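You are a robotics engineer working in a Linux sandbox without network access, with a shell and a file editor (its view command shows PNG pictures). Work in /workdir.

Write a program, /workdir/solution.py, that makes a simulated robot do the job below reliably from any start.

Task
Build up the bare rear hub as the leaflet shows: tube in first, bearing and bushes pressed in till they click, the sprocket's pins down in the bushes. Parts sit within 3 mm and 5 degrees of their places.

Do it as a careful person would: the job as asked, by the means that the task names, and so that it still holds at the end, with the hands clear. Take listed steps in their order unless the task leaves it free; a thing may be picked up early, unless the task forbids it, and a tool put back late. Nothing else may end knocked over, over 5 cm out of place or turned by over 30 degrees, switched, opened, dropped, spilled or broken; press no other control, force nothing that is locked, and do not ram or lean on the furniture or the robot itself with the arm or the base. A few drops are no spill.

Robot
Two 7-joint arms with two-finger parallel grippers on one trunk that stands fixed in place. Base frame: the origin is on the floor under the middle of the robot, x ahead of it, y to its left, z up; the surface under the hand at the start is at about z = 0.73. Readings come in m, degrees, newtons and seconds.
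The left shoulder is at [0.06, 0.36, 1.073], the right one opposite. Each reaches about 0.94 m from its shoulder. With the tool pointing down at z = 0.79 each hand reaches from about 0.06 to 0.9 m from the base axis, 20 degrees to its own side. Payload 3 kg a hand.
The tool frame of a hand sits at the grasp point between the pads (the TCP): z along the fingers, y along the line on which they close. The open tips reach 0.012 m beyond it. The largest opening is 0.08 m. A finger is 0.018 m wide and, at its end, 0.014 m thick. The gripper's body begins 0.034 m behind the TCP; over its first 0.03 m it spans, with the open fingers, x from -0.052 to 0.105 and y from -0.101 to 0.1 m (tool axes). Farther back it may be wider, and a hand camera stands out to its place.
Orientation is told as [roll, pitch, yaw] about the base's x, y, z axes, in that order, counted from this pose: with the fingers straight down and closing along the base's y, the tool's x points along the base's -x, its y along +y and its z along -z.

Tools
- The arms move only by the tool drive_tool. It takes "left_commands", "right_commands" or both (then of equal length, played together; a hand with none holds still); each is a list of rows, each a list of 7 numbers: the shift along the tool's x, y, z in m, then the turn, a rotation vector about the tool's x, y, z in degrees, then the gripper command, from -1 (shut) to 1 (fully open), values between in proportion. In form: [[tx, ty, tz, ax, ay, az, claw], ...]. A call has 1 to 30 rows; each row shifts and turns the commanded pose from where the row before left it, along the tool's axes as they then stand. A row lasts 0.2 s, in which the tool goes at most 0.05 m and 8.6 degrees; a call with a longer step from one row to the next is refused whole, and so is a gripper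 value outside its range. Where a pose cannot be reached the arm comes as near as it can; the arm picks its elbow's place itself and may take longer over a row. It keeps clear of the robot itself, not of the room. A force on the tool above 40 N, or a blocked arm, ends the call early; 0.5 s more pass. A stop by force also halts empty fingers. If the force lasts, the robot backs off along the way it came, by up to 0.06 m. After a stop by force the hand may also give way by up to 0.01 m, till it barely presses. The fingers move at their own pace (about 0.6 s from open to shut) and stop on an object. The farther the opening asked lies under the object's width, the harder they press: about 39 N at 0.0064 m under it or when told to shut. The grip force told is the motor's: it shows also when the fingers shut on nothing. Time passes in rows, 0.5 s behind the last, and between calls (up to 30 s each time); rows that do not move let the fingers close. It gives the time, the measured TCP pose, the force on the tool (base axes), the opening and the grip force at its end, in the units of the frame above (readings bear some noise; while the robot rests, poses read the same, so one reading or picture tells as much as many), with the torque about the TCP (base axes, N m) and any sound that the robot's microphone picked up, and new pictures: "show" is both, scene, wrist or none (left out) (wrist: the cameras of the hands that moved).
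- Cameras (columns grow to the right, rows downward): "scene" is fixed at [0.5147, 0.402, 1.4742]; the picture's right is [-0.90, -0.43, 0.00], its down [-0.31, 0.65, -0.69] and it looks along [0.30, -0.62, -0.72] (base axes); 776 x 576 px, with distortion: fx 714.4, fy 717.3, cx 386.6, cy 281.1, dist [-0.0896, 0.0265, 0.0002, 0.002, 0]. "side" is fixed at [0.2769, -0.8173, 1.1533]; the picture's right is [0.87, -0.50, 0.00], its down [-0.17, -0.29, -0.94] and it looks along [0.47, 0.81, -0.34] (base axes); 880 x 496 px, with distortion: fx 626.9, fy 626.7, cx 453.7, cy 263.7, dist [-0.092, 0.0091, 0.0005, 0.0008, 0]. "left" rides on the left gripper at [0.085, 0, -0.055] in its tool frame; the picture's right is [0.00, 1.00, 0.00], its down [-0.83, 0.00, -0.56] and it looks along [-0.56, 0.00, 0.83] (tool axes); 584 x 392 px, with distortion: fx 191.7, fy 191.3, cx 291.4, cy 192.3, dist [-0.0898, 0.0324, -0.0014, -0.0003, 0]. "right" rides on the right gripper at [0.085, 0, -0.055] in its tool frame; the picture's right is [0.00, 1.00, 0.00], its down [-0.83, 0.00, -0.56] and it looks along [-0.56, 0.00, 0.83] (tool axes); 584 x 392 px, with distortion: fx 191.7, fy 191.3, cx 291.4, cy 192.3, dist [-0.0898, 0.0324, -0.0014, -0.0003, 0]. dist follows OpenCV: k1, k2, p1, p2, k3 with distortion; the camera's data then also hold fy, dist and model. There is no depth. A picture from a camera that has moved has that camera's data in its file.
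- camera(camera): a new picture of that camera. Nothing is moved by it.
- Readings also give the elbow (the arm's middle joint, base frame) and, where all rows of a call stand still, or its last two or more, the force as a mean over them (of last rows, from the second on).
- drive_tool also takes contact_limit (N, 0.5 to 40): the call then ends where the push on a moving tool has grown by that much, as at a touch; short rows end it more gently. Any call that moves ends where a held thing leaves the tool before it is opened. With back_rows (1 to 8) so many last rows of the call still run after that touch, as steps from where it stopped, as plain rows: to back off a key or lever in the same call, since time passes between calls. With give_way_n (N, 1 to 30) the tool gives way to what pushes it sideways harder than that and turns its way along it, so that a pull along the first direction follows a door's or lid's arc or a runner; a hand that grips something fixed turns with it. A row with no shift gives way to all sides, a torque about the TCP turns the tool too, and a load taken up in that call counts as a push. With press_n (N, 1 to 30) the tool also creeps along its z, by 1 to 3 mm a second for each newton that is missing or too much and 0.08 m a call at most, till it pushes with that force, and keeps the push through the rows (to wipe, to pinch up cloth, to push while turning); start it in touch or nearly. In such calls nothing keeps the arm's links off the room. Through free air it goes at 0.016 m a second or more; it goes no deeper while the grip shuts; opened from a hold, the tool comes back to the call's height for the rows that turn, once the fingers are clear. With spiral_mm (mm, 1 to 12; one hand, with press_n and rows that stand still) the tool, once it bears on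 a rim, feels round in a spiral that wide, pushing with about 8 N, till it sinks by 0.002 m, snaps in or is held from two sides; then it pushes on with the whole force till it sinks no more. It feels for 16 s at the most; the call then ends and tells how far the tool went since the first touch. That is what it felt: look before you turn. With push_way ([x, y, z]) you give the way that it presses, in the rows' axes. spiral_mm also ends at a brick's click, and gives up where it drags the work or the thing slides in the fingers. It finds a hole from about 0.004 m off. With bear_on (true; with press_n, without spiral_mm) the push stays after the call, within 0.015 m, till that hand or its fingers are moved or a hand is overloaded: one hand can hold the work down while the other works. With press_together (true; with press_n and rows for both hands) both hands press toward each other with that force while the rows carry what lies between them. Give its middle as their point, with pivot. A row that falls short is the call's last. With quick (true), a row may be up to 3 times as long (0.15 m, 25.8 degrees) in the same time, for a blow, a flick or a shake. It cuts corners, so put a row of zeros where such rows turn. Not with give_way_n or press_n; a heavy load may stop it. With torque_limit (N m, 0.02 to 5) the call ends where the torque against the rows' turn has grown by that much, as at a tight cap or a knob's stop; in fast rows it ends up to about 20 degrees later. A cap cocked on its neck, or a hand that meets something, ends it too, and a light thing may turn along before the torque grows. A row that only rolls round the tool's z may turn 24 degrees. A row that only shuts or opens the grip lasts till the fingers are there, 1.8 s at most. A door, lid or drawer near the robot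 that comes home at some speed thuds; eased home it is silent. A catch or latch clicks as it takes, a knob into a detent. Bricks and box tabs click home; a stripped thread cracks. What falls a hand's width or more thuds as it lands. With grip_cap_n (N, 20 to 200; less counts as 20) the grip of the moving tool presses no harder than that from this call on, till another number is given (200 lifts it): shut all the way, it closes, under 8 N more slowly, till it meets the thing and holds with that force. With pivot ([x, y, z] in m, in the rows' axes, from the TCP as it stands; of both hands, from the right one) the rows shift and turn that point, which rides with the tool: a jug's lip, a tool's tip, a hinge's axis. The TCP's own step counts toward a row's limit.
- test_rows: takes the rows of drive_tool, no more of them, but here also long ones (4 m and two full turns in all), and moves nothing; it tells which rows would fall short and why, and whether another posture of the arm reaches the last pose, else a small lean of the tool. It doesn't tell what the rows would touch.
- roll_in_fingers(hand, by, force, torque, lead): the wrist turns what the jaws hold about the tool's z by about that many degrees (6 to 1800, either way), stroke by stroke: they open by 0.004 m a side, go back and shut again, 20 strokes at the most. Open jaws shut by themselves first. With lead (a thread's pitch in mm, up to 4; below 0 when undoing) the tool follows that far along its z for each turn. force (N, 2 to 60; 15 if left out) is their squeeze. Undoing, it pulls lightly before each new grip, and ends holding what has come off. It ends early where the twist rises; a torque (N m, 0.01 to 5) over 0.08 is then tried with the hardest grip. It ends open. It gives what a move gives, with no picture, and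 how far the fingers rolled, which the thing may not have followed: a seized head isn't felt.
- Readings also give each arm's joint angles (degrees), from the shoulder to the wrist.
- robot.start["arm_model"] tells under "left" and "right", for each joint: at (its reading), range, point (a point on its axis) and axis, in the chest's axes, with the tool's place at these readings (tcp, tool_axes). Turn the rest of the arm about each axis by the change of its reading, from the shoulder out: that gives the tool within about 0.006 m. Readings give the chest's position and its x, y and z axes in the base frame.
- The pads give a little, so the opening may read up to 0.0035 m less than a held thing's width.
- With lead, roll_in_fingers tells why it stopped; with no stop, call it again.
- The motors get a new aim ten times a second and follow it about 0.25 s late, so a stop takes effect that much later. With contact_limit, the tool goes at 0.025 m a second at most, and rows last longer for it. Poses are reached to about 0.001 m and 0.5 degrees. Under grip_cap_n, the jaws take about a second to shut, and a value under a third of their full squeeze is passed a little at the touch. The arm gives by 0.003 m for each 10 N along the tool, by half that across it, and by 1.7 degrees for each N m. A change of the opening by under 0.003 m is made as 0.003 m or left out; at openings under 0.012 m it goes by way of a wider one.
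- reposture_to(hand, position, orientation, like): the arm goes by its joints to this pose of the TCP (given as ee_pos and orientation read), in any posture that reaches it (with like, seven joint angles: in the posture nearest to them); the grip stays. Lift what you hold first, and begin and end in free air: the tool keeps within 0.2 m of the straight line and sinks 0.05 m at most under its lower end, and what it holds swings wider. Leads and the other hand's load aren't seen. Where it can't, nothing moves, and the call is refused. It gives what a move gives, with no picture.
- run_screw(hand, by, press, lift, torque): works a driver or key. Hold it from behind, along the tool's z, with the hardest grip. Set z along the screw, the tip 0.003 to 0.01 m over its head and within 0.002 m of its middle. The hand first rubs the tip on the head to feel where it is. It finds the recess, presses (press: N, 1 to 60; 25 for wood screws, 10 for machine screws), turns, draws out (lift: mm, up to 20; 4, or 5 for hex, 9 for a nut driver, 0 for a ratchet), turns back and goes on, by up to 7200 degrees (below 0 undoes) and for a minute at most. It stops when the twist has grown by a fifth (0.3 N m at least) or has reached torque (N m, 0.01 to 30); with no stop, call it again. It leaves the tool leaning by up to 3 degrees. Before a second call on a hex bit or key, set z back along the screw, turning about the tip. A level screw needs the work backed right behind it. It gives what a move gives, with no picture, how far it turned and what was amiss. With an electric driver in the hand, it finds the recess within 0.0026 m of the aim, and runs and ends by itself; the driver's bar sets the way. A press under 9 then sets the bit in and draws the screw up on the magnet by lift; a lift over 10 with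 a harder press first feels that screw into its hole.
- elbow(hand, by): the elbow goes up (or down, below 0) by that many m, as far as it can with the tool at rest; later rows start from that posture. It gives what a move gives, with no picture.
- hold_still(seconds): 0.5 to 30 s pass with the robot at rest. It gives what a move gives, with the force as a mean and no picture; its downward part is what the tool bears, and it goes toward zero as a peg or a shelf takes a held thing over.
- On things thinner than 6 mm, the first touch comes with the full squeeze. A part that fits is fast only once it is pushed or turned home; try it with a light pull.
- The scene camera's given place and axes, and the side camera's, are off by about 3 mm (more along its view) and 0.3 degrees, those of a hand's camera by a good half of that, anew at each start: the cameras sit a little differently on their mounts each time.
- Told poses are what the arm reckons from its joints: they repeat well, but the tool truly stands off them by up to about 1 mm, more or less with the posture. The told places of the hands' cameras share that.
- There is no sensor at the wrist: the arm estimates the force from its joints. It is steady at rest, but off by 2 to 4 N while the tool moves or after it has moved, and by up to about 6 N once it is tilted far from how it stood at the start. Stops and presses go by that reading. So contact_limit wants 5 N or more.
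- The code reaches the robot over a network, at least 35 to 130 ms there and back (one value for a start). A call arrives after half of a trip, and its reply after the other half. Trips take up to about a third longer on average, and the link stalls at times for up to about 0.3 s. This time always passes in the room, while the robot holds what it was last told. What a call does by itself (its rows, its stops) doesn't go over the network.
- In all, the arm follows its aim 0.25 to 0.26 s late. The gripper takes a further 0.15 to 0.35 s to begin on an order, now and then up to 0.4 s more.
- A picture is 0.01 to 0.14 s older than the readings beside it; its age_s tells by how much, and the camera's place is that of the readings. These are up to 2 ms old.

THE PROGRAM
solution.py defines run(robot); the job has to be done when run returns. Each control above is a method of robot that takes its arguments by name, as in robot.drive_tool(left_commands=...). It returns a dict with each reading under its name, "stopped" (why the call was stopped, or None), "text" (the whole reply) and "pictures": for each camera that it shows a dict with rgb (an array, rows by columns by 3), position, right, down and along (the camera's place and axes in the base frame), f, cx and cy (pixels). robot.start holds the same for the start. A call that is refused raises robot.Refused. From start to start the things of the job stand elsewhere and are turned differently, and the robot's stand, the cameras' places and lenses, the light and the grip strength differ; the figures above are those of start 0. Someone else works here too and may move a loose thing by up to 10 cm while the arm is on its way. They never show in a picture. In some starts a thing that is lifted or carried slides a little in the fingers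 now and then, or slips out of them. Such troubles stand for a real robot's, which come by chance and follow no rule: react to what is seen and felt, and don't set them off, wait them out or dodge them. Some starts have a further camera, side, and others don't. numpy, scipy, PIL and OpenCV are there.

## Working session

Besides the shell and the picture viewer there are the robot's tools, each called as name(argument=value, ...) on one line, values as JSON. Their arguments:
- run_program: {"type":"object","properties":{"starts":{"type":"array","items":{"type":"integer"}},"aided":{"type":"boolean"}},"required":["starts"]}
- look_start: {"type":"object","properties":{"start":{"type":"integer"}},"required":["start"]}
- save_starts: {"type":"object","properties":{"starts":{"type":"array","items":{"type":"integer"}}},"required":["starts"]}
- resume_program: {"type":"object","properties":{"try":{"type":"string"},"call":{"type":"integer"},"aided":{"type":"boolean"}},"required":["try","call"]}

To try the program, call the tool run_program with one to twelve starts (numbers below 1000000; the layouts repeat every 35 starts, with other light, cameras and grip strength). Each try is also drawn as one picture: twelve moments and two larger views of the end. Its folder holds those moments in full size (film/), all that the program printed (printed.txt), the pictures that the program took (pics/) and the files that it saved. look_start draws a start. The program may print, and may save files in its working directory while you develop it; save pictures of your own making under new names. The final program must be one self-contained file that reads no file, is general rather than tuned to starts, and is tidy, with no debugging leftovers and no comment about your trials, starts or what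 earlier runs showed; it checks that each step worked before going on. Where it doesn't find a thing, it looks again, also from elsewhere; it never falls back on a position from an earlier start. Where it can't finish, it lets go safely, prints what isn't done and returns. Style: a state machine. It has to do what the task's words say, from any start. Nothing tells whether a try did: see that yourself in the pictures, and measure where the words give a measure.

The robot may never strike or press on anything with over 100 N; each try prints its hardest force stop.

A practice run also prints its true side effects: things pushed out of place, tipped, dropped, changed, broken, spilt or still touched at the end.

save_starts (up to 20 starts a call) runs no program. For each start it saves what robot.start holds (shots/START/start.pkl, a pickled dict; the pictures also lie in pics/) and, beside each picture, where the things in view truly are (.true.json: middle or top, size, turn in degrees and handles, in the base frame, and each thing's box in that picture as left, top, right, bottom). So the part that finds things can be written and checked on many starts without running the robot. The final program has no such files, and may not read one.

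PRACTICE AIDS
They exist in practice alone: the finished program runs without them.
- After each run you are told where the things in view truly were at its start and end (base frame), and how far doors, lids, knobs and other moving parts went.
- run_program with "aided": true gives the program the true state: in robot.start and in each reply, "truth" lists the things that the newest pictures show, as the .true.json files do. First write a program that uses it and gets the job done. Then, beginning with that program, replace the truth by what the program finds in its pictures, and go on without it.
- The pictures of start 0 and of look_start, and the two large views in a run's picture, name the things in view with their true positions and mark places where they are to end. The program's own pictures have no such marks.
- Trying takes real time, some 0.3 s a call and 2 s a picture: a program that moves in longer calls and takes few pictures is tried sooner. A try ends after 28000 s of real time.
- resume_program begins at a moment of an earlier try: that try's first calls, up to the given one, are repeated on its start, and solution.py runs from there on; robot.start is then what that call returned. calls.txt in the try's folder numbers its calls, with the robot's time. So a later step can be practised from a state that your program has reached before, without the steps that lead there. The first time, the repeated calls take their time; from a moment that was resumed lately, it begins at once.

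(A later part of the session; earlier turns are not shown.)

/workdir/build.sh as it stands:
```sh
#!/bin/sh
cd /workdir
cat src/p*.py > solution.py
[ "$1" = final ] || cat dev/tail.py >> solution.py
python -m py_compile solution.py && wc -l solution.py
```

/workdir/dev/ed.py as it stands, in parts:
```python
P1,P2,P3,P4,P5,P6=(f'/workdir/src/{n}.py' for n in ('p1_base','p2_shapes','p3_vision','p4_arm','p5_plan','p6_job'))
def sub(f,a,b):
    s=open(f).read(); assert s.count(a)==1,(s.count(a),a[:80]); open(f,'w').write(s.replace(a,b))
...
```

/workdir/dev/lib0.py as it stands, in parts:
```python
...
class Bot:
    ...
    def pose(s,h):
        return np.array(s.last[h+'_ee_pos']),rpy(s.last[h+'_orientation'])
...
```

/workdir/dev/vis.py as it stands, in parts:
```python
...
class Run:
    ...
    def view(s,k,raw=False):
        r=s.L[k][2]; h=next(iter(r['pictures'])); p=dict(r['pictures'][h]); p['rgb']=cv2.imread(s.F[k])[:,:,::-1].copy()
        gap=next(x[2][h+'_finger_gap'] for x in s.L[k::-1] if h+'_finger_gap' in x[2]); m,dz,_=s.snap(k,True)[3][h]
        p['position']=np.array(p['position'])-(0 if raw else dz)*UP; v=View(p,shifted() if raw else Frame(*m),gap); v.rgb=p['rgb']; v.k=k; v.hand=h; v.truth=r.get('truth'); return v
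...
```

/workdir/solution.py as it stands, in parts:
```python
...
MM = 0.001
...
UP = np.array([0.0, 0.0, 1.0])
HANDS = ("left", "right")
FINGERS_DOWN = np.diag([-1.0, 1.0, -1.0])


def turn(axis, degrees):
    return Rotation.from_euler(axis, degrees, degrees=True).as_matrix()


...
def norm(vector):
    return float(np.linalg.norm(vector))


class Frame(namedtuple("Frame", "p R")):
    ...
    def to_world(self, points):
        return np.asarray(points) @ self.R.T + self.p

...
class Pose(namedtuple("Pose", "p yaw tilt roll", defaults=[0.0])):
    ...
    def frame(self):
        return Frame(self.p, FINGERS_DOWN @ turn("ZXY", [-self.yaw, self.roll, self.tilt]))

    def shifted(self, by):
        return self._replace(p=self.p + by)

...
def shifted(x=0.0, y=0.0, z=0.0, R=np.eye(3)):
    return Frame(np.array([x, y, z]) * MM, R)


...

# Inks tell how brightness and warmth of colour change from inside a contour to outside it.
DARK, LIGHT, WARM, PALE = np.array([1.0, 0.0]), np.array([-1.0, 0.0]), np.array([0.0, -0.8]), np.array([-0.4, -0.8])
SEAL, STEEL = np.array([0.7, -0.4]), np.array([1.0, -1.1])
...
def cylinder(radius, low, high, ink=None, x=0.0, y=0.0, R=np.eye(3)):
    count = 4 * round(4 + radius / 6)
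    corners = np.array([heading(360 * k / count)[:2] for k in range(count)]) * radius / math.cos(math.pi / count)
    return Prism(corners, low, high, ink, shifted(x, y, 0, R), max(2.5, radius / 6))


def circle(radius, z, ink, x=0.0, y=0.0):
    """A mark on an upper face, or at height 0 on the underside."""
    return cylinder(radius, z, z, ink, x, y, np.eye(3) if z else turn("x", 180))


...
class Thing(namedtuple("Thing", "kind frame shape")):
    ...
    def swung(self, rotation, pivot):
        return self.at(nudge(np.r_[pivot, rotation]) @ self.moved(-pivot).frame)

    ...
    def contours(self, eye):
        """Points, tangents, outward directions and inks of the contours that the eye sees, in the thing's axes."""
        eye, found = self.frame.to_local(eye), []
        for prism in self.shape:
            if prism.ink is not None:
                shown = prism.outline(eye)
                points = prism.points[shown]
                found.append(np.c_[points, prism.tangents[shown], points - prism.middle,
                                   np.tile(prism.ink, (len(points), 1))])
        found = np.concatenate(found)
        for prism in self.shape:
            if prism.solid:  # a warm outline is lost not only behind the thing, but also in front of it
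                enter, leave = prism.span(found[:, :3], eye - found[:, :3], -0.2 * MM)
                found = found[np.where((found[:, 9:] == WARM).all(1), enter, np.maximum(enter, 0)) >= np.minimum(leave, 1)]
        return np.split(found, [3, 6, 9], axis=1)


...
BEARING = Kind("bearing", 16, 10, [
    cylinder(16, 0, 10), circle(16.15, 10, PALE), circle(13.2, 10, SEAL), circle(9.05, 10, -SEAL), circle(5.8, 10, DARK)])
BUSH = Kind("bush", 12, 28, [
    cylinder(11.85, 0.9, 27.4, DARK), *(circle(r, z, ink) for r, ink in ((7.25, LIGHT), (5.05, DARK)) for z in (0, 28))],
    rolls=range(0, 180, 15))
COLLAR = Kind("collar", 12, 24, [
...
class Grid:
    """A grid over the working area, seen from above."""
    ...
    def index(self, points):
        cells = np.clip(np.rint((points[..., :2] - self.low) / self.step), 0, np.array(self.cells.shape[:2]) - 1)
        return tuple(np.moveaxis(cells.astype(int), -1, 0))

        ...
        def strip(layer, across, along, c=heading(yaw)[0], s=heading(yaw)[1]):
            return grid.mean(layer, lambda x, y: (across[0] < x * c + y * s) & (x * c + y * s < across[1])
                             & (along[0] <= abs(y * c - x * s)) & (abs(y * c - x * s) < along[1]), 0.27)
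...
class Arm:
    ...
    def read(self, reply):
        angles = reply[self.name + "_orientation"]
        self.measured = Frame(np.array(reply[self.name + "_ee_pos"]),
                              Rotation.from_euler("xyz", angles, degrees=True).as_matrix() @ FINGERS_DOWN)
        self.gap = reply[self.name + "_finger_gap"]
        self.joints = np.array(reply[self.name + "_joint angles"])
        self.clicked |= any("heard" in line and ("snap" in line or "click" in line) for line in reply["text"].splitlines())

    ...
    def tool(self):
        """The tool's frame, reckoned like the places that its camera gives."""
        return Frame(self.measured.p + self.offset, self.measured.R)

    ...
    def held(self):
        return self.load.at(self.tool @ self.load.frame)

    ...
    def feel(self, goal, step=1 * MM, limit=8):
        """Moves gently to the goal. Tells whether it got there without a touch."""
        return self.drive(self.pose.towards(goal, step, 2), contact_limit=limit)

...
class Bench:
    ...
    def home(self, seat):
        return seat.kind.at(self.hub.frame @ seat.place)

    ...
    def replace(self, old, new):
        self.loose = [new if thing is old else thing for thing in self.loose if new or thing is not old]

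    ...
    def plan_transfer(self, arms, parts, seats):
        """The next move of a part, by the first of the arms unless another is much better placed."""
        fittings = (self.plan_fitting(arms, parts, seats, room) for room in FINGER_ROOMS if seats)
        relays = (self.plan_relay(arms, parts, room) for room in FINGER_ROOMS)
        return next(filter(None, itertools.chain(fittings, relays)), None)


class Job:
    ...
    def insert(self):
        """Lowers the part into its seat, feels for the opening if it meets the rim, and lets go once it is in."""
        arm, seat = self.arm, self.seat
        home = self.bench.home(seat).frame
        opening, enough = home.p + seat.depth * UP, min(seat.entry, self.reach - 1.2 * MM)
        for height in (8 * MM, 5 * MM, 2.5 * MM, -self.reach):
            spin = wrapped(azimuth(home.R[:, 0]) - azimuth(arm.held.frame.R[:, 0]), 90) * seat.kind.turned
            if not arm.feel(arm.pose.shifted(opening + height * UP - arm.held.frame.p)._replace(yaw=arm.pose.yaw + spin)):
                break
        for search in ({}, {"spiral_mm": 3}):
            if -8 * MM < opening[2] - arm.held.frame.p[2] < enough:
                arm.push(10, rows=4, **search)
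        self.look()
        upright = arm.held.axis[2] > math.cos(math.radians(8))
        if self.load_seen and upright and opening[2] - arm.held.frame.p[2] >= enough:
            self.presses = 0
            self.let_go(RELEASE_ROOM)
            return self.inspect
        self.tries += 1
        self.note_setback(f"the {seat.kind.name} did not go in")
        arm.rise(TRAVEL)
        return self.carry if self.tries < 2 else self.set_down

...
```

```bash
cd /workdir; cat src/p3_vision.py src/p4_arm.py
```

```text
CAMERA_MOUNT = shifted(85, 0, -55, turn("y", -34.2) @ turn("z", 90))


class View:
    """One picture from a hand's camera, with the hand and its load as they stood in it."""

    def __init__(self, picture, mount_error, gap):
        axes = np.array([picture["right"], picture["down"], picture["along"]]).T
        told = Frame(np.array(picture["position"]), Rotation.from_matrix(axes).as_matrix())
        self.frame, self.tool = told @ mount_error, told @ CAMERA_MOUNT.inverse()
        self.blockers = [Thing(None, self.tool, hand_shape(gap))]
        self.focal = np.array([picture["f"], picture.get("fy", picture["f"])])
        self.centre = np.array([picture["cx"], picture["cy"]])
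        self.distortion = picture.get("dist", np.zeros(5))
        self.size = np.array(picture["rgb"].shape[1::-1])
        rgb = cv2.GaussianBlur(picture["rgb"].astype(np.float32), (0, 0), 0.8) + 8
        self.light = rgb.mean(2) - 8
        self.light -= np.percentile(self.light, 0.2) / 2
        hue = np.log(rgb[..., 0] / rgb[..., 2])
        blueness = float(np.percentile(hue, 88)) - hue
        rgb /= np.median(rgb[blueness >= min(0.24, np.percentile(blueness, 98))], axis=0)
        tones = np.dstack([rgb.mean(2), rgb[..., 0] - rgb[..., 2]])
        filled = np.maximum((0.3 - blueness) / 0.12, (0.75 - tones[..., 0]) / 0.15)
        self.classes = np.clip(np.dstack([filled, 2 * tones[..., 0] - 2, np.ones_like(filled)]), 0, 1)
        self.classes[round(0.85 * len(rgb)):] = 0  # the palm
        self.slopes = np.dstack([cv2.Sobel(tones, -1, *order, scale=1 / 8) for order in ((1, 0), (0, 1))])

    def block(self, load):
        self.blockers.append(load)
        outline = cv2.convexHull(self.project(load.corners).astype(np.int32))
        cv2.fillConvexPoly(self.classes, outline, 0)

    def turned_by(self, slip):
        view = copy.copy(self)
        view.frame = self.frame @ slip
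        return view

    def pixels(self, local):
        xy = local[..., :2] / np.maximum(local[..., 2:], 1e-3)
        r2 = np.minimum((xy ** 2).sum(-1, keepdims=True), 9)
        k1, k2, p1, p2, k3 = self.distortion
        gain = 1 + r2 * (k1 + r2 * (k2 + r2 * k3)) + 2 * (p2 * xy[..., :1] + p1 * xy[..., 1:])
        return (xy * gain + r2 * (p2, p1)) * self.focal + self.centre

    def project(self, points):
        return self.pixels(self.frame.to_local(points))

    def shade(self, middle, radius):
        """The mean brightness along a level circle."""
        uv = self.project(middle + radius * np.array([[heading(angle) for angle in range(0, 360, 30)]]))
        return cv2.remap(self.light, uv.astype(np.float32), None, cv2.INTER_LINEAR, None, cv2.BORDER_REPLICATE).mean()

    def sees(self, points, others=()):
        uv = self.project(points)
        seen = ((uv > 2) & (uv < self.size - 3)).all(1)
        for other in (*self.blockers, *others):
            seen[seen] = ~other.hides(points[seen], self.frame.p)
        return seen

    def contours(self, thing, others=()):
        """A thing's visible contour points in its own axes, with their pixels, picture normals and inks."""
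        contours = thing.contours(self.frame.p)
        seen = self.sees(thing.frame.to_world(contours[0]), others)
        points, tangents, outward, inks = (column[seen] for column in contours)
        uv, along, out = (self.project(thing.frame.to_world(points + 1e-3 * way)) for way in (0, tangents, outward))
        normals = (along - uv)[:, ::-1] * (1, -1)
        normals *= np.sign((normals * (out - uv)).sum(1, keepdims=True))
        return points, uv, normals / (np.linalg.norm(normals, axis=1, keepdims=True) + 1e-12), inks

    def response(self, uv, normals, inks, quality=cv2.INTER_LINEAR):
        """How strongly the picture shows each expected edge at several pixels per contour point."""
        slopes = cv2.remap(self.slopes, uv.astype(np.float32), None, quality)
        weights = (normals[:, :, None] * inks[:, None, :]).reshape(-1, 4, 1).astype(np.float32)
        return (slopes @ weights)[..., 0]

    def edges(self, thing, reach, others=()):
        """Contour points with the edges found within `reach` pixels of them."""
        points, uv, normals, inks = self.contours(thing, others)
        if not len(points):
            return points, uv, normals, np.zeros(0, bool)
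        steps = np.arange(-reach - 0.25, reach + 0.3, 0.25)
        profile = self.response(uv[:, None] + normals[:, None] * steps[:, None], normals, inks, cv2.INTER_CUBIC)
        before, here, after = profile[:, :-2], profile[:, 1:-1], profile[:, 2:]
        peaks = here * ((here > before) & (here >= after)) * np.exp(-0.5 * (steps[1:-1] / reach) ** 2)
        best = np.arange(len(uv)), peaks.argmax(1)
        bend = np.maximum(2 * here[best] - before[best] - after[best], 1e-6)
        distance = steps[1:-1][best[1]] + 0.125 * np.clip((after[best] - before[best]) / bend, -1, 1)
        return points, uv + normals * distance[:, None], normals, peaks[best] > 0.025


Match = namedtuple("Match", "thing quality mount")
SURE, LIKELY = 0.45, 0.3


def slack(shift, tilt=0.0, yaw=0.0):
    """How far a pose may be off along and about three axes, from mm and degrees."""
    return np.r_[np.multiply(shift, MM) * np.ones(3), np.radians(np.r_[np.multiply(tilt, np.ones(2)), yaw])]


def resting(thing, height=1.0):
    """The slack of a thing that rests on the table or on other things."""
    if not thing.on_table:
        return slack((20, 20, 3), 4, 20 if thing.kind.turned else 4)
    return slack((20, 20, height), 0, 20 if thing.kind.turned or not thing.standing else 0)


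def fit(thing, views, freedom, others=(), axes=np.eye(3), mount=np.zeros(6), reaches=(3, 2, 1.5, 1.2)):
    """Moves a thing, and if given slack the camera on its mount, till its contours lie on the pictures' edges."""
    pivot, scale = Frame(thing.middle, axes), np.r_[freedom, mount]
    free, state = np.eye(12)[scale > 0], np.zeros(12)

    def placed(x):
        return pivot @ nudge(x[:6] * freedom) @ pivot.inverse() @ thing.frame

    def misses(x):
        frame, slip = placed(x), nudge(x[6:] * mount)
        return np.concatenate([
            ((view.pixels(((view.frame @ slip).inverse() @ frame).to_world(points)) - uv) * normals).sum(1)[found]
            for view, (points, uv, normals, found) in zip(views, edges)])

    for reach in reaches:
        slip = nudge(state[6:] * mount)
        edges = [view.turned_by(slip).edges(thing.at(placed(state)), reach, others) for view in views]
        miss = misses(state)
        J = np.array([misses(state + 0.01 * unit) - miss for unit in free]).T / 0.01
        step = np.zeros(len(free))
        for _ in range(4):
            weighted = J.T / (1 + ((miss + J @ step) / (0.4 * reach)) ** 2)
            step = -np.linalg.solve(weighted @ J + 2 * np.eye(len(free)), weighted @ miss + 2 * free @ state)
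        state += step @ free
    expected = sum(len(found) for *_, found in edges)
    quality = np.exp(-misses(state) ** 2).sum() / (expected + 8)
    return Match(thing.at(placed(state)), float(quality), nudge(state[6:] * mount))


def lattice(step, *reaches):
    """Evenly spaced offsets that reach so far along each axis."""
    lines = [np.arange(-round(reach / step), round(reach / step) + 1) * step for reach in reaches]
    return np.stack(np.meshgrid(*lines), -1).reshape(-1, 3)


def scan(thing, views, offsets, others=()):
    """Tries a thing at many offsets. Gives the best agreement with the pictures and the thing at that place."""
    total, count = np.zeros(len(offsets)), 8
    for view in views:
        points, uv, normals, inks = view.contours(thing, others)
        if len(points):
            world = thing.frame.to_world(points)
            rates = (view.project(world[:, None] + MM * np.eye(3)) - uv[:, None]) / MM
            total += np.tanh(view.response(uv[:, None] + offsets @ rates, normals, inks) / 0.1).sum(0)
            count += len(points)
    best = total.argmax()
    return total[best] / count, thing.moved(offsets[best])


def ranked(scores):
    return [thing for _, thing in sorted(scores, key=lambda score: -score[0])]


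def best_of(matches):
    return max(matches, key=lambda match: match.quality, default=Match(None, 0.0, None))


def recognise(things, views, radius, others=(), height=2.0):
    """The best match among several guesses of what is at a place, and how it rests."""
    offsets, ranks = lattice(max(2 * MM, radius / 10), radius, radius, 0), {}
    for thing in ranked(scan(thing, views, offsets, others) for thing in things):
        ranks.setdefault((thing.kind, round(thing.axis[2])), []).append(thing)
    return best_of(fit(thing, views, resting(thing, height), others)
                   for rank in ranks.values() for thing in rank[:3 if len(ranks) == 1 else 1])


def latest_quality(thing, views, others, least):
    """How well a thing fits the latest view that shows a given number of its contour points, if any does."""
    telling = [view for view in views if len(view.contours(thing, others)[0]) > least]
    return fit(thing, telling[-1:], slack(0.5), others).quality if telling else 1.0


def find_stray(kind, views, places, others):
    """Looks for a part whose middle is at one of the places, however it lies."""
    blocks = np.unique(np.floor(places / (30 * MM)), axis=0, return_inverse=True)[1].ravel()
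    groups, matches = [places[blocks == k] for k in np.unique(blocks)], []
    for attitudes in ([rest.R for rest in kind.rests], kind.attitudes()):
        found = ranked(scan(kind.centred(group.mean(0), R), views, group - group.mean(0))
                       for group in groups for R in attitudes)
        for thing in found[:10]:
            thing = fit(thing, views, slack(5, 10, 10), others, reaches=(4, 3, 2)).thing
            spun = [thing.swung(thing.axis * math.radians(spin), thing.middle)
                    for spin in range(0, 180, 6 if kind.turned else 180)]
            thing = ranked(scan(option, views, np.zeros((1, 3)), others) for option in spun)[0]
            matches.append(fit(thing, views, slack(5, 10, 10), others))
        if best_of(matches).quality > 0.65:
            break
    return best_of(matches)


def find_in_fingers(held, view, others):
    """A load anew: where it was unless the picture clearly tells that it has slid or swung between the pads."""
    axes, spin = view.tool.R, 3 * held.kind.turned

    def refit(thing):
        return fit(thing, [view], slack((4, 0.5, 4), (0, 8), spin), others, axes, reaches=(7, 5, 3, 2, 1.5, 1.2))

    steady, slid = fit(held, [view], slack(0.3, 0, spin / 10), others, axes), refit(held)
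    strained = norm(view.project(steady.thing.middle) - view.project(held.middle)) > 1.0
    match = slid if slid.quality > steady.quality * (1.0 if strained else 1.4) else steady._replace(thing=held)
    if match.quality > LIKELY:
        return match
    offsets = lattice(1.5 * MM, 12 * MM, 0, 15 * MM) @ axes.T
    swings = [held.swung(axes[:, 1] * math.radians(angle), view.tool.to_world(6 * MM * UP)) for angle in range(-64, 65, 8)]
    far = best_of(refit(thing) for thing in ranked(scan(thing, [view], offsets) for thing in swings)[:5])
    return far if far.quality > 1.4 * match.quality else match


def guesses(kinds, spot, yaw=0.0):
    return [kind.at(Frame(spot, turn("z", yaw)) @ rest) for kind in kinds for rest in kind.rests]


class Grid:
    """A grid over the working area, seen from above."""

    def __init__(self, step):
        self.step, self.low = step, np.array([0.3, -0.65])
        self.cells = np.stack(np.meshgrid(np.arange(0.3, 1.15, step), np.arange(-0.65, 0.65, step), indexing="ij"), -1)

    def index(self, points):
        cells = np.clip(np.rint((points[..., :2] - self.low) / self.step), 0, np.array(self.cells.shape[:2]) - 1)
        return tuple(np.moveaxis(cells.astype(int), -1, 0))

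    def classes(self, views, z):
        """How far the views agree that a cell at this height is not blue table, and that it is bright."""
        points = np.dstack([self.cells, np.full(self.cells.shape[:2], z)])
        total = sum(cv2.remap(view.classes, view.project(points).astype(np.float32), None, cv2.INTER_LINEAR)
                    for view in views)
        return np.moveaxis((total[..., :2] + (1e-6, 0)) / (total[..., 2:] + 1e-6), -1, 0)

    def mean(self, layer, region, size):
        """The mean of a layer over a region round every cell."""
        line = np.arange(-round(size / self.step), round(size / self.step) + 1) * self.step
        kernel = region(*np.meshgrid(line, line, indexing="ij")).astype(float)
        return cv2.filter2D(layer, -1, kernel / kernel.sum())

    def blobs(self, filled, inner, outer):
        """High where a filled disc stands out from a mostly empty ring."""
        disc = self.mean(filled, lambda x, y: np.hypot(x, y) <= inner, inner)
        ring = self.mean(filled, lambda x, y: abs(np.hypot(x, y) - outer) <= 5 * MM, outer + 5 * MM)
        return disc - ring

    def peaks(self, score, least, apart, z=TABLE):
        score, spots = score.copy(), []
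        while score.max() > least and len(spots) < 40:
            spot = self.cells[np.unravel_index(score.argmax(), score.shape)]
            score[np.linalg.norm(self.cells - spot, axis=-1) < apart] = least
            spots.append(np.r_[spot, z])
        return spots


def find_leaflet(views):
    """The leaflet's foot is a bright strip with bare table before it and beyond its ends."""
    grid, scores, yaws = Grid(5 * MM), [], range(-84, 85, 6)
    filled, bright = grid.classes(views, TABLE)
    for yaw in yaws:
        def strip(layer, across, along, c=heading(yaw)[0], s=heading(yaw)[1]):
            return grid.mean(layer, lambda x, y: (across[0] < x * c + y * s) & (x * c + y * s < across[1])
                             & (along[0] <= abs(y * c - x * s)) & (abs(y * c - x * s) < along[1]), 0.27)
        scores.append(strip(filled * (1 + bright) / 2, (0, 0.05), (0, 0.21)) - strip(filled, (-0.025, 0), (0, 0.21))
                      - 0.7 * strip(filled, (-0.01, 0.015), (0.225, 0.26)))
    scores = np.array(scores)
    return best_of(recognise(guesses([LEAFLET], spot, yaws[scores.argmax(0)[grid.index(spot)]]), views, 30 * MM)
                   for spot in grid.peaks(scores.max(0), max(0.1, scores.max() - 0.15), 0.1)[:3])


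def find_large(kind, views, others, yaw=0.0):
    grid = Grid(4 * MM)
    filled = grid.classes(views, TABLE + 0.6 * kind.height)[0]
    spots = grid.peaks(grid.blobs(filled, 0.75 * kind.radius, kind.radius + 15 * MM), 0.15, kind.radius)
    return [recognise(guesses([kind], spot, yaw), views, 0.4 * kind.radius, others) for spot in spots[:8]
            if not any(covers(other, spot) for other in others)]


def covers(thing, spot):
    return bool(thing.hides(np.array([spot]), spot + UP)[0])


def find_table(views, hub, others):
    """The table's top as a mask of a fine grid: the hull of the blue surface round the hub, and of what is on it."""
    grid = Grid(2 * MM)
    blue = (grid.classes(views, TABLE)[0] < 0.4).astype(np.uint8)
    labels = cv2.connectedComponents(cv2.morphologyEx(blue, cv2.MORPH_OPEN, np.ones((7, 7))))[1]
    near = labels[(np.linalg.norm(grid.cells - hub.frame.p[:2], axis=-1) < 0.17) & (labels > 0)]
    table = blue * (labels == np.bincount(near, minlength=1).argmax())
    for thing in (hub, *others):
        table[grid.index(thing.corners)] = 1
    return cv2.fillConvexPoly(table, cv2.convexHull(cv2.findNonZero(table)), 1)


def find_small(kinds, views, table, others=()):
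    grid, matches = Grid(2 * MM), []
    filled = grid.classes(views, TABLE + 10 * MM)[0] * cv2.dilate(table, np.ones((3, 3)))
    for spot in grid.peaks(grid.blobs(filled, 10 * MM, 28 * MM) * cv2.erode(table, np.ones((7, 7))), 0.15, 22 * MM):
        if not any(covers(other, spot) for other in others):
            near = sorted(views, key=lambda view: norm(view.frame.p - spot))[:4]
            matches.append(recognise(guesses(kinds, spot), near, 12 * MM, others))
    return matches


def find_bare_spots(views, table):
    """Places with plenty of bare table round them, the handiest for both arms first."""
    grid = Grid(2 * MM)
    room = cv2.distanceTransform((grid.classes(views, TABLE)[0] < 0.5) * table, cv2.DIST_L2, 5) * grid.step
    score = np.minimum(room, 0.08) - 0.15 * np.linalg.norm(grid.cells - (0.64, 0.0), axis=-1)
    return grid.peaks(np.where(room > 0.035, score, -1), -0.5, 0.04)


class Setback(Exception):
    """A step did not work out; the job takes a fresh look and goes on from there."""


class Arm:
    """Moves one arm along poses and keeps track of where it is and what it holds."""

    def __init__(self, robot, name):
        self.robot, self.name = robot, name
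        self.kinematics = Kinematics(robot.start, name)
        self.mount_error, self.calibrated = shifted(), False
        self.offset = np.zeros(3)
        self.load, self.clicked = None, False
        self.read(robot.start)
        self.opening, self.command = self.gap, self.tool
        self.pose = Pose.of(self.tool, azimuth(-self.tool.R[:, 0]))

    def read(self, reply):
        angles = reply[self.name + "_orientation"]
        self.measured = Frame(np.array(reply[self.name + "_ee_pos"]),
                              Rotation.from_euler("xyz", angles, degrees=True).as_matrix() @ FINGERS_DOWN)
        self.gap = reply[self.name + "_finger_gap"]
        self.joints = np.array(reply[self.name + "_joint angles"])
        self.clicked |= any("heard" in line and ("snap" in line or "click" in line) for line in reply["text"].splitlines())

    @property
    def tool(self):
        """The tool's frame, reckoned like the places that its camera gives."""
        return Frame(self.measured.p + self.offset, self.measured.R)

    @property
    def held(self):
        return self.load.at(self.tool @ self.load.frame)

    def drive(self, poses, **options):
        """Plays one row for each pose. Tells whether the rows ran to their end."""
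        claw = float(np.clip(self.opening / 0.04 - 1, -1, 1))
        for first in range(0, len(poses), 30):
            batch = poses[first:first + 30]
            frames = [self.command, *(pose.frame for pose in batch)]
            steps = (before.inverse() @ after for before, after in zip(frames, frames[1:]))
            rows = [[*p.tolist(), *Rotation.from_matrix(R).as_rotvec(degrees=True).tolist(), claw] for p, R in steps]
            reply = self.robot.drive_tool(**{self.name + "_commands": rows}, **options)
            self.pose, self.command = batch[-1], frames[-1]
            self.read(reply)
            if reply["stopped"] or norm(self.tool.p - self.command.p) > 1.5 * MM:
                self.adopt_reading()
            if self.load and self.gap < GRIPS[self.load.kind].width - 5 * MM:
                kind, self.load = self.load.kind, None
                raise Setback(f"the {kind.name} slipped out of the fingers")
            if reply["stopped"]:
                return False
        return True

    def adopt_reading(self):
        self.pose, self.command = Pose.of(self.tool, self.pose.yaw), self.tool

    def follow(self, *goals, step=35 * MM):
        """Goes through free air from goal to goal and comes to rest at the last."""
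        for remaining in (goals, goals[-1:], goals[-1:]):
            poses = [self.pose]
            for goal in remaining:
                if goal is remaining[-1] or norm(np.r_[(goal.p - poses[-1].p) / MM, goal.yaw - poses[-1].yaw]) > 2:
                    poses += poses[-1].towards(goal, step, 7.5)
            if not self.drive(poses[1:] + poses[-1:]):
                raise Setback(f"the {self.name} arm was stopped on its way")
            if norm(self.tool.p - goals[-1].p) < 4 * MM:
                return
        raise Setback(f"the {self.name} arm fell short of its goal")

    def straighten(self):
        """Brings the elbow back over the arm, from where it wanders on long ways."""
        joints = self.kinematics.solve([self.pose])[0][0]
        if abs(joints - self.joints).max() < (20 if self.pose.p[2] > 1.0 else 35):
            return
        if self.pose.p[2] > 1.0:
            angles = Rotation.from_matrix(self.command.R @ FINGERS_DOWN).as_euler("xyz", degrees=True)
            self.read(self.robot.reposture_to(hand=self.name, position=(self.command.p - self.offset).tolist(),
                                              orientation=angles.tolist(), like=joints.tolist()))
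        else:
            self.read(self.robot.elbow(hand=self.name, by=0.1))
        self.adopt_reading()

    def rise(self, z):
        if self.pose.p[2] < z:
            self.follow(self.pose.at_height(z), step=15 * MM)

    def feel(self, goal, step=1 * MM, limit=8):
        """Moves gently to the goal. Tells whether it got there without a touch."""
        return self.drive(self.pose.towards(goal, step, 2), contact_limit=limit)

    def push(self, force, lean=0.0, rows=8, **options):
        """Presses down. Leaning toward the shoulder makes up for the arm's giving way outward."""
        way = -UP - math.tan(math.radians(lean)) * heading(self.kinematics.radial(self.pose.p))
        self.drive([self.pose] * rows, press_n=force, push_way=(way @ self.command.R / norm(way)).tolist(), **options)

    def set_fingers(self, opening):
        opening = min(opening, 0.08)
        if opening != self.opening:
            self.opening = opening
            self.drive([self.pose])

    def look(self):
        picture = self.robot.camera(camera=self.name)["pictures"][self.name]
        view = View(picture, self.mount_error, self.gap)
        change = view.tool.p - self.tool.p
        self.offset = self.offset + change
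        self.pose, self.command = self.pose.shifted(change), Frame(self.command.p + change, self.command.R)
        return view
```

```bash
cd /workdir; cat src/p5_plan.py
```

```text
TRAVEL = TABLE + 0.15
CLEARANCE = 1.5 * MM
FINGER_ROOMS = (12 * MM, 7 * MM, 4 * MM)
RELEASE_ROOM = 4 * MM
SHOVE = 30 * MM
TILTS = range(-50, 71, 5)

Choice = namedtuple("Choice", "cost pose")
Stroke = namedtuple("Stroke", "cost arm start way")


def cheapest(options):
    return min(filter(None, options), key=lambda option: option.cost, default=None)


def hand_points(*gaps):
    shape = HAND_BACK + [prism for gap in gaps for prism in hand_shape(gap)]
    points = np.concatenate([np.r_[prism.corners, prism.points] for prism in shape])
    coarseness = np.where(points[:, 2:] > -35 * MM, 2 * MM, 10 * MM)
    return points[np.unique(np.c_[np.floor(points / coarseness), coarseness], axis=0, return_index=True)[1]]


def fingertip(tilt):
    """The lowest edge of the fingers in the tool frame."""
    return np.array([-9 * np.clip(tilt / 5, -1, 1), 0, 12]) * MM


class Terrain:
    """The height of the table, its things and the unknown beside it, widened by a narrow and a wide safety margin."""

    def __init__(self, things, table, mishaps):
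        self.grid, self.mishaps = Grid(1.5 * MM), mishaps
        known = cv2.resize(cv2.dilate(table, np.ones((19, 19))), self.grid.cells.shape[1::-1])
        height = np.where(known, TABLE, TABLE + 32 * MM)
        for thing in things:
            for prism in (prism for prism in thing.shape if prism.solid):
                corners = thing.frame.to_world(prism.corners)
                ends = self.grid.index(np.array([corners.min(0), corners.max(0)]))
                window = tuple(slice(first, last + 1) for first, last in ends)
                floor = np.dstack([self.grid.cells[window], np.zeros_like(height[window])])
                enter, leave = prism.span(thing.frame.to_local(floor), UP @ thing.frame.R)
                height[window] = np.maximum(height[window], np.where(enter < leave, leave, 0))
        self.bare, self.narrow, self.wide = (
            cv2.dilate(height, cv2.getStructuringElement(cv2.MORPH_ELLIPSE, (size, size))) for size in (1, 3, 13))

    def overlap(self, poses, points):
        """How far each pose has to rise for the points to clear the narrow and the wide terrain."""
        result = []
        for pose in poses:
            world = pose.frame.to_world(points)
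            cells = self.grid.index(world)
            result.append([(layer[cells] - world[:, 2]).max() + CLEARANCE for layer in (self.narrow, self.wide)])
        return np.array(result).reshape(-1, 2).T

    def strain(self, arm, poses):
        """How awkward the poses are for the arm; infinite where it cannot take them."""
        q, joints, miss = arm.kinematics.solve(poses)
        low, high = np.degrees(arm.kinematics.limits.T)
        to_limit = np.minimum(q - low, high - q).min(1)
        stretch = np.linalg.norm(joints[:, 4] - joints[:, 0], axis=1)
        wrist = joints[:, 4, None] + 0.08 * np.r_[np.eye(3), -np.eye(3)]
        wrist_clear = (wrist[..., 2] > self.wide[self.grid.index(wrist)]).all(1)
        strain = (np.clip(stretch - 0.68, 0, None) / 0.008 + np.clip(20 - to_limit, 0, None) / 4
                  + np.clip(20 - abs(q[:, 5]), 0, None) / 4 + (q[:, 4] / 60) ** 2 + abs(q[:, 6] + 160) / 200)
        return np.where((miss < 0.5 * MM) & (to_limit > 5) & (stretch < 0.715) & wrist_clear, strain, np.inf)

    def ill_repute(self, pose):
        """The price of a pose like those at which a grasp went wrong."""
        count = sum(norm(pose.p - other.p) < 20 * MM and abs(wrapped(pose.yaw - other.yaw)) < 40
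                    and abs(pose.tilt - other.tilt) < 12 for other in self.mishaps)
        return 20 * count if count < 2 else np.inf

    def rate(self, arm, poses, points, most_rise, rise_cost=0.0):
        """Raises poses clear of the terrain, at most by a given height, and prices them."""
        narrow, wide = self.overlap(poses, points)
        rise = np.clip(narrow, 0, None)
        poses = [pose.shifted(up * UP) for pose, up in zip(poses, rise)]
        cost = (rise * rise_cost + np.clip((wide - rise) / (2 * MM), 0, 4)
                + [((pose.tilt - 15) ** 2 + pose.roll ** 2) / 144 + self.ill_repute(pose) for pose in poses])
        usable = np.flatnonzero(rise <= most_rise)
        if not len(usable):
            return []
        strain = self.strain(arm, [poses[k] for k in usable] + [poses[k].at_height(TRAVEL) for k in usable])
        cost = cost[usable] + strain.reshape(2, -1).max(0)
        return sorted((Choice(c, poses[k]) for c, k in zip(cost, usable) if c < np.inf), key=lambda c: c.cost)

    def resting_places(self, centre, radius):
        """Where near a place the middle of a small part can be: a little above the terrain."""
        points = np.r_[centre[:2], TABLE + 60 * MM] + lattice(2.5 * MM, radius, radius, 57 * MM)
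        cells, z = self.grid.index(points), points[:, 2]
        near = np.linalg.norm((points - centre)[:, :2], axis=1) <= radius
        return points[near & (z > self.bare[cells] + 2 * MM) & (z < self.wide[cells] + 24 * MM)]

    def passable(self, arm, poses):
        points = hand_points(arm.gap)
        if arm.load:
            points = np.r_[points, arm.load.corners]
        return (self.overlap(poses, points)[1] < -4 * MM).all() and np.isfinite(self.strain(arm, poses)).all()


def yaws(arm, point, base=0.0, period=15.0):
    """The yaws base + k * period that lie within the wrist's range at a point."""
    radial, sense = arm.kinematics.radial(point), arm.kinematics.sense
    options = base % period + period * np.arange(-360 // period, 360 // period + 1)
    return [float(yaw) for yaw in options if -110 < sense * (yaw - radial) < 215]


def upright_tilt(load):
    """The tilt at which a load, given in the tool frame, stands upright."""
    return math.degrees(math.atan2(load.axis[0], -load.axis[2]))


def in_hand(thing, pose):
    """A thing in the tool frame; if its ends are alike, with the end nearer to the palm as its top."""
    load = thing.at(pose.inverse() @ thing.frame)
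    if GRIPS[thing.kind].reversible and load.axis[2] > 0:
        load = load.at(load.frame @ Frame(thing.kind.height * UP, turn("x", 180)))
    return load


def clamped(thing, tool):
    """A thing as the shut pads hold it: midway between them and square to them."""
    across = tool.R[:, 1]
    thing = thing.moved(-across * tool.to_local(thing.middle)[1])
    return thing.swung(np.cross(across, thing.axis) * (across @ thing.axis), thing.middle)


def grasp_pose(thing, yaw, tilt):
    """Where the tool takes a thing at a given yaw and tilt."""
    pose = Pose(np.zeros(3), yaw, tilt)
    if not thing.standing:
        return pose.shifted(thing.middle + pose.frame.R @ in_hand(thing, pose.frame).axis * 0.3 * thing.kind.height)
    grip = GRIPS[thing.kind]
    level = grip.level - thing.kind.height / 2 if grip.reversible or thing.axis[2] > 0 else -4 * MM
    pose = pose.shifted((level - pose.frame.to_world(fingertip(tilt))[2]) * UP)
    return Pose.of(nudge(np.r_[thing.middle, thing.lean]) @ pose.frame, yaw)


def grasp_yaws(arm, thing):
    """The jaws close between the sprocket's bolts, and across the axis of a part that lies on its side."""
    if thing.kind.turned:
        return yaws(arm, thing.middle, azimuth(thing.straightened().frame.R[:, 0]) + 45, 90)
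    return yaws(arm, thing.middle) if thing.standing else yaws(arm, thing.middle, azimuth(thing.axis), 180)


def plan_picks(arm, thing, terrain, room):
    """The best pick for each way of holding a thing, with so much room between it and each open finger."""
    width, level, _ = GRIPS[thing.kind]
    poses = [grasp_pose(thing, yaw, tilt) for yaw in grasp_yaws(arm, thing) for tilt in TILTS if -30 <= tilt <= 45]
    most_rise = max(2 * MM, thing.kind.height - level - 6 * MM) if thing.standing else 19 * MM - thing.kind.radius
    best = {}
    for choice in terrain.rate(arm, poses, hand_points(width + 2 * room, width + room), most_rise, 500):
        best.setdefault(round(upright_tilt(in_hand(thing, choice.pose.frame)) / 5), choice)
    return list(best.values())


def pose_bringing(point, goal, yaw, tilt):
    """The pose that brings a point of the tool frame to a goal."""
    pose = Pose(np.zeros(3), yaw, tilt)
    return pose.shifted(goal - pose.frame.to_world(point))


def plan_insertion(arm, load, hub, seat, terrain):
    """The best pose for letting go of a load in its seat, if there is one."""
    goal, tilt, width = hub.frame @ seat.place, upright_tilt(load), GRIPS[load.kind].width
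    if not TILTS[0] <= tilt <= TILTS[-1]:
        return None
    if load.kind.turned:
        spin = azimuth(Pose(goal.p, 0, tilt).frame.R @ load.frame.R[:, 0])
        options = yaws(arm, goal.p, azimuth(goal.R[:, 0]) - spin, 90)
    else:
        options = yaws(arm, goal.p)
    poses = [pose_bringing(load.frame.p, goal.p, yaw, tilt) for yaw in options]
    choices = terrain.rate(arm, poses, hand_points(width, width + 2 * RELEASE_ROOM), seat.depth - seat.entry, 400)
    return cheapest(choices)


def plan_press(arm, top, terrain):
    """The best pose for pressing on a point with the tips of the shut fingers."""
    poses = [pose_bringing(fingertip(tilt), top, yaw, tilt)
             for yaw in yaws(arm, top, arm.pose.yaw) for tilt in range(0, 41, 5)]
    choices = terrain.rate(arm, poses, hand_points(0.0), 0.0)
    return min(choices, key=lambda choice: choice.cost + abs(choice.pose.yaw - arm.pose.yaw) / 60, default=None)


def plan_shove(arm, part, terrain):
    """The best stroke of the shut fingers that rights a leaning part, or pushes a part into the open."""
    lean = part.axis * (1 - UP) * np.sign(part.axis[2]) * (part.standing and part.kind.slender)
    top = part.corners[:, 2].max()
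    level = top - 8 * MM if norm(lean) > 0.2 else part.level + 2 * MM
    room = cv2.distanceTransform((terrain.bare < part.level + 4 * MM).astype(np.uint8), cv2.DIST_L2, 5)
    hand, stages, strokes = hand_points(0.0), np.linspace(0, SHOVE, 4)[:, None], []
    for tilt, side in itertools.product((0, 15, 30), (0, 90, 180, 270)):
        R = Pose(np.zeros(3), 0.0, tilt).frame.R
        forward, heights = heading(side) @ R, hand @ R[2]
        front = (hand[heights < heights.min() + top - level] @ forward).max()
        poses = []
        for yaw in yaws(arm, part.middle):
            way = heading(yaw + side)
            behind = part.middle - way * (((part.middle - part.corners) @ way).max() + front + 5 * MM)
            poses.append(Pose(behind, yaw, tilt).at_height(level - heights.min()))
        swept = (hand[:, None] + stages * forward).reshape(-1, 3)
        for cost, pose in terrain.rate(arm, poses, swept, top - level - 5 * MM):
            way = heading(pose.yaw + side)
            openness = room[terrain.grid.index(part.middle + stages * way)].sum()
            strokes.append(Stroke(cost + 200 * lean @ way - openness, arm, pose, way))
    return cheapest(strokes)


def plan_setting_down(arm, load, spot, terrain):
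    """The best pose for leaving a load on the table: upright if it can be, else on its side."""
    width, choices = GRIPS[load.kind].width, []
    points = hand_points(width, width + 2 * FINGER_ROOMS[0])
    upright = upright_tilt(load)
    for tilt in [upright, *TILTS]:
        lean = abs(wrapped(tilt - upright))
        lies = 60 < lean < 105 and load.kind.slender
        if -45 < tilt < 66 and (lean < 12 * (not load.kind.turned) + 0.1 or lies):
            poses = [pose_bringing(load.frame.p, spot, yaw, tilt) for yaw in yaws(arm, spot, period=30)]
            sink = poses[0].frame.to_world(load.corners)[:, 2].min() - spot[2]
            extra = 40 + abs(lean - 90) if lies else lean
            choices += [Choice(cost + extra, pose) for cost, pose in
                        terrain.rate(arm, [pose.shifted(-sink * UP) for pose in poses], points, 10 * MM, 3000)[:1]]
    return cheapest(choices)


def viewpoint(target, yaw, tilt, angle, z=TRAVEL):
    """The pose at height z from which the camera sees the target at an angle inward from the fingers' direction."""
    tool = Pose(np.array([0, 0, z]), yaw, tilt).frame
    eye, ray = tool.to_world(CAMERA_MOUNT.p), tool.R @ turn("y", -angle) @ UP
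    return Pose(target - eye - ray * (target[2] - eye[2]) / ray[2] + tool.p, yaw, tilt)


def plan_views(arm, target, terrain, slants, count):
    """Viewpoints that see a target at given angles to the vertical: the handiest one, and others far apart."""
    poses = [viewpoint(target, yaw, tilt, tilt + slant, z) for yaw in yaws(arm, target, arm.pose.yaw, 30)
             for tilt in (0, 15, 30) for slant in slants for z in (TRAVEL, TRAVEL + 0.06) if 8 <= tilt + slant <= 45]
    choices = terrain.rate(arm, poses, hand_points(0.08), 0.0)
    if not choices:
        return []
    spots = [min(choices, key=lambda c: c.cost + abs(c.pose.yaw - arm.pose.yaw) / 30 + 50 * c.pose.p[2]).pose]

    def distance(pose):
        a = pose.frame @ CAMERA_MOUNT
        return min(norm(a.p - b.p) + 0.1 * norm(a.R - b.R) for b in (spot.frame @ CAMERA_MOUNT for spot in spots))

    while len(spots) < min(count, len(choices)):
        spots.append(max((choice.pose for choice in choices), key=distance))
    return spots[:1] + sorted(spots[1:], key=lambda pose: pose.yaw)


def plan_route(arm, goal, terrain):
    """Waypoints to above a goal: up and across, if need be higher or drawn back toward the shoulder."""
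    ends = [pose.at_height(max(pose.p[2], TRAVEL)) for pose in (arm.pose, goal)]
    for back, up in sorted(itertools.product((0.0, 0.06, 0.14), (0.0, 0.04, 0.1)), key=sum):
        detour = [pose.shifted(up * UP - back * heading(arm.kinematics.radial(pose.p))) for pose in ends]
        legs = zip([ends[0], *detour], [*detour, ends[1]])
        poses = [pose for a, b in legs for pose in a.towards(b, 0.02, 8) if pose is not a]
        clear = [pose for pose in poses if all(norm(pose.p - end.p) + abs(pose.yaw - end.yaw) * MM > 12 * MM for end in ends)]
        if not clear or terrain.passable(arm, clear):
            return [ends[0], *detour, ends[1]]
    return None
```

```bash
cd /workdir; cat dev/ed.py; cat > dev/unused.py <<'EOF'
import ast, sys, collections, re
src = open('/workdir/solution.py').read()
tree = ast.parse(src)
names = collections.Counter(); attrs = collections.Counter()
for n in ast.walk(tree):
    if isinstance(n, ast.Name) and isinstance(n.ctx, ast.Load): names[n.id] += 1
    if isinstance(n, ast.Attribute) and isinstance(n.ctx, ast.Load): attrs[n.attr] += 1
for n in ast.walk(tree):
    if isinstance(n, (ast.FunctionDef, ast.ClassDef)) and not names[n.name] and not attrs[n.name] and not n.name.startswith('__'): print('unused def', n.name)
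    if isinstance(n, ast.Attribute) and isinstance(n.ctx, ast.Store) and not attrs[n.attr]: print('unused attr', n.attr, n.lineno)
    if isinstance(n, (ast.Import, ast.ImportFrom)):
        for a in n.names:
            if not names[(a.asname or a.name)]: print('unused import', a.name)
for n in tree.body:
    if isinstance(n, ast.Assign):
        for t in ast.walk(n.targets[0]):
            if isinstance(t, ast.Name) and not names[t.id]: print('unused const', t.id)
for f in ast.walk(tree):
    if isinstance(f, ast.FunctionDef):
        loads = {n.id for n in ast.walk(f) if isinstance(n, ast.Name) and isinstance(n.ctx, ast.Load)}
        for n in ast.walk(f):
            if isinstance(n, ast.Name) and isinstance(n.ctx, ast.Store) and n.id not in loads and n.id != '_': print('unused local', f.name, n.id)
        for a in f.args.args:
            if a.arg not in loads and a.arg not in ('self', 'cls'): print('unused arg', f.name, a.arg)
for i, l in enumerate(src.splitlines(), 1):
    if len(l) > 120: print('long', i, len(l), l.strip()[:70])
EOF
./build.sh final; python dev/unused.py; grep -n "Grid(2 \* MM)" src/*
```

```text
P1,P2,P3,P4,P5,P6=(f'/workdir/src/{n}.py' for n in ('p1_base','p2_shapes','p3_vision','p4_arm','p5_plan','p6_job'))
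def sub(f,a,b):
    s=open(f).read(); assert s.count(a)==1,(s.count(a),a[:80]); open(f,'w').write(s.replace(a,b))
def cut(f,a,b,new):
    s=open(f).read(); assert s.count(a)==1,(s.count(a),a[:80]); i=s.index(a); j=len(s) if b is None else s.index(b,i+1); open(f,'w').write(s[:i]+new+s[j:])
1619 solution.py
long 273 123 found = found[np.where((found[:, 9:] == WARM).all(1), enter, np.maximu
long 314 122 cylinder(16, 0, 10), circle(16.15, 10, PALE), circle(13.2, 10, SEAL), 
long 316 121 cylinder(11.85, 0.9, 27.4, DARK), *(circle(r, z, ink) for r, ink in ((
long 569 123 swings = [held.swung(axes[:, 1] * math.radians(angle), view.tool.to_wo
long 697 123 self.clicked |= any("heard" in line and ("snap" in line or "click" in 
long 1043 126 clear = [pose for pose in poses if all(norm(pose.p - end.p) + abs(pose
long 1524 122 if not arm.feel(arm.pose.shifted(opening + height * UP - arm.held.fram
src/p3_vision.py:289:    grid = Grid(2 * MM)
src/p3_vision.py:300:    grid, matches = Grid(2 * MM), []
src/p3_vision.py:311:    grid = Grid(2 * MM)
src/p6_job.py:30:        self.table = np.zeros(Grid(2 * MM).cells.shape[:2], np.uint8)
src/p6_job.py:79:        return self.table[Grid(2 * MM).index(part.middle)] and not (part.kind in SMALL_PARTS and any(inside))
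```

```bash
cd /workdir/dev; cat > e12.py <<'EOF'
from ed import *
s = open(P1).read()
open(P1, 'w').write('''"""Builds up the rear hub as the leaflet shows: tube, bearing, four bushes, sprocket, collar.

Things are found by fitting the contours of their shapes to pictures from the hands' cameras. Each part is taken, held
over its seat, lowered by touch, let go, looked at and, if need be, pressed home. When a step does not work out, the
table is surveyed afresh and the job goes on from what is seen.

Sections: geometry, shapes, vision, the arms, planning, and the job's state machine. Units are m and degrees.
"""
''' + s)
sub(P1, '''FINGERS_DOWN = np.diag([-1.0, 1.0, -1.0])


def turn''', '''FINGERS_DOWN = np.diag([-1.0, 1.0, -1.0])


# ---------------------------------------------------------------------------------------------------------- geometry

def turn''')
def head(f, title):
    s = open(f).read().lstrip('\n')
    open(f, 'w').write('\n\n# ' + '-' * (114 - len(title)) + ' ' + title + '\n\n' + s)
s = open(P2).read()
i = s.index('# Inks tell')
top, rest = s[:i].strip('\n'), s[i:]
open(P1, 'a').write('\n\n' + top + '\n')
open(P2, 'w').write(rest)
for f, t in ((P2, 'shapes'), (P3, 'vision'), (P4, 'the arms'), (P5, 'planning'), (P6, 'the job')): head(f, t)
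sub(P2, '''                found = found[np.where((found[:, 9:] == WARM).all(1), enter, np.maximum(enter, 0)) >= np.minimum(leave, 1)]
''', '''                enter = np.where((found[:, 9:] == WARM).all(1), enter, np.maximum(enter, 0))
                found = found[enter >= np.minimum(leave, 1)]
''')
sub(P2, '''    cylinder(16, 0, 10), circle(16.15, 10, PALE), circle(13.2, 10, SEAL), circle(9.05, 10, -SEAL), circle(5.8, 10, DARK)])''',
'''    cylinder(16, 0, 10), circle(16.15, 10, PALE), circle(13.2, 10, SEAL), circle(9.05, 10, -SEAL),
    circle(5.8, 10, DARK)])''')
sub(P2, '''    cylinder(11.85, 0.9, 27.4, DARK), *(circle(r, z, ink) for r, ink in ((7.25, LIGHT), (5.05, DARK)) for z in (0, 28))],
    rolls=range(0, 180, 15))''', '''    cylinder(11.85, 0.9, 27.4, DARK),
    *(circle(r, z, ink) for r, ink in ((7.25, LIGHT), (5.05, DARK)) for z in (0, 28))], rolls=range(0, 180, 15))''')
sub(P3, '''    swings = [held.swung(axes[:, 1] * math.radians(angle), view.tool.to_world(6 * MM * UP)) for angle in range(-64, 65, 8)]
''', '''    pads = view.tool.to_world(6 * MM * UP)
    swings = [held.swung(axes[:, 1] * math.radians(angle), pads) for angle in range(-64, 65, 8)]
''')
sub(P4, '''        self.clicked |= any("heard" in line and ("snap" in line or "click" in line) for line in reply["text"].splitlines())
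''', '''        sounds = [line for line in reply["text"].splitlines() if "heard" in line]
        self.clicked |= any("snap" in line or "click" in line for line in sounds)
''')
sub(P5, '''        clear = [pose for pose in poses if all(norm(pose.p - end.p) + abs(pose.yaw - end.yaw) * MM > 12 * MM for end in ends)]
''', '''        clear = [pose for pose in poses
                 if all(norm(pose.p - end.p) + abs(pose.yaw - end.yaw) * MM > 12 * MM for end in ends)]
''')
sub(P6, '''            if not arm.feel(arm.pose.shifted(opening + height * UP - arm.held.frame.p)._replace(yaw=arm.pose.yaw + spin)):
''', '''            goal = arm.pose.shifted(opening + height * UP - arm.held.frame.p)._replace(yaw=arm.pose.yaw + spin)
            if not arm.feel(goal):
''')
sub(P3, '''        return spots


def find_leaflet''', '''        return spots


FINE_GRID = Grid(2 * MM)


def find_leaflet''')
sub(P3, '''as a mask of a fine grid: the hull of the blue surface round the hub, and of what is on it."""
    grid = Grid(2 * MM)''', '''as a mask of the fine grid: the hull of the blue surface round the hub, and of what is on it."""
    grid = FINE_GRID''')
for f in (P3, P6):
    s = open(f).read().replace('FINE_GRID = Grid(2 * MM)', '@@@').replace('Grid(2 * MM)', 'FINE_GRID').replace('@@@', 'FINE_GRID = Grid(2 * MM)'); open(f, 'w').write(s)
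EOF
python e12.py; cd ..; ./build.sh final; python dev/unused.py; sed -n 1,30p solution.py; grep -n -B3 -A3 "^# -----" solution.py | cut -c1-130
```

```text
1648 solution.py
"""Builds up the rear hub as the leaflet shows: tube, bearing, four bushes, sprocket, collar.

Things are found by fitting the contours of their shapes to pictures from the hands' cameras. Each part is taken, held
over its seat, lowered by touch, let go, looked at and, if need be, pressed home. When a step does not work out, the
table is surveyed afresh and the job goes on from what is seen.

Sections: geometry, shapes, vision, the arms, planning, and the job's state machine. Units are m and degrees.
"""
import contextlib
import copy
import itertools
import math
from collections import namedtuple

import cv2
import numpy as np
from scipy.spatial.transform import Rotation

MM = 0.001
TABLE = 0.73
UP = np.array([0.0, 0.0, 1.0])
HANDS = ("left", "right")
FINGERS_DOWN = np.diag([-1.0, 1.0, -1.0])


# ---------------------------------------------------------------------------------------------------------- geometry

def turn(axis, degrees):
    return Rotation.from_euler(axis, degrees, degrees=True).as_matrix()

23-FINGERS_DOWN = np.diag([-1.0, 1.0, -1.0])
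24-
25-
26:# ---------------------------------------------------------------------------------------------------------- geometry
27-
28-def turn(axis, degrees):
29-    return Rotation.from_euler(axis, degrees, degrees=True).as_matrix()
--
142-    return Frame(motion[:3], cv2.Rodrigues(motion[3:])[0])
143-
144-
145:# ------------------------------------------------------------------------------------------------------------ shapes
146-
147-# Inks tell how brightness and warmth of colour change from inside a contour to outside it.
148-DARK, LIGHT, WARM, PALE = np.array([1.0, 0.0]), np.array([-1.0, 0.0]), np.array([0.0, -0.8]), np.array([-0.4, -0.8])
--
371-         Seat(COLLAR, shifted(z=83), 8 * MM, 3.5 * MM, False)]
372-
373-
374:# ------------------------------------------------------------------------------------------------------------ vision
375-
376-CAMERA_MOUNT = shifted(85, 0, -55, turn("y", -34.2) @ turn("z", 90))
377-
--
691-    return grid.peaks(np.where(room > 0.035, score, -1), -0.5, 0.04)
692-
693-
694:# ---------------------------------------------------------------------------------------------------------- the arms
695-
696-class Setback(Exception):
697-    """A step did not work out; the job takes a fresh look and goes on from there."""
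--
805-        return view
806-
807-
808:# ---------------------------------------------------------------------------------------------------------- planning
809-
810-TRAVEL = TABLE + 0.15
811-CLEARANCE = 1.5 * MM
--
1072-    return None
1073-
1074-
1075:# ----------------------------------------------------------------------------------------------------------- the job
1076-
1077-HOVER = 12 * MM
1078-PARKING = Pose(np.array([0.45, 0.40, 1.04]), -180.0, 0.0)
```

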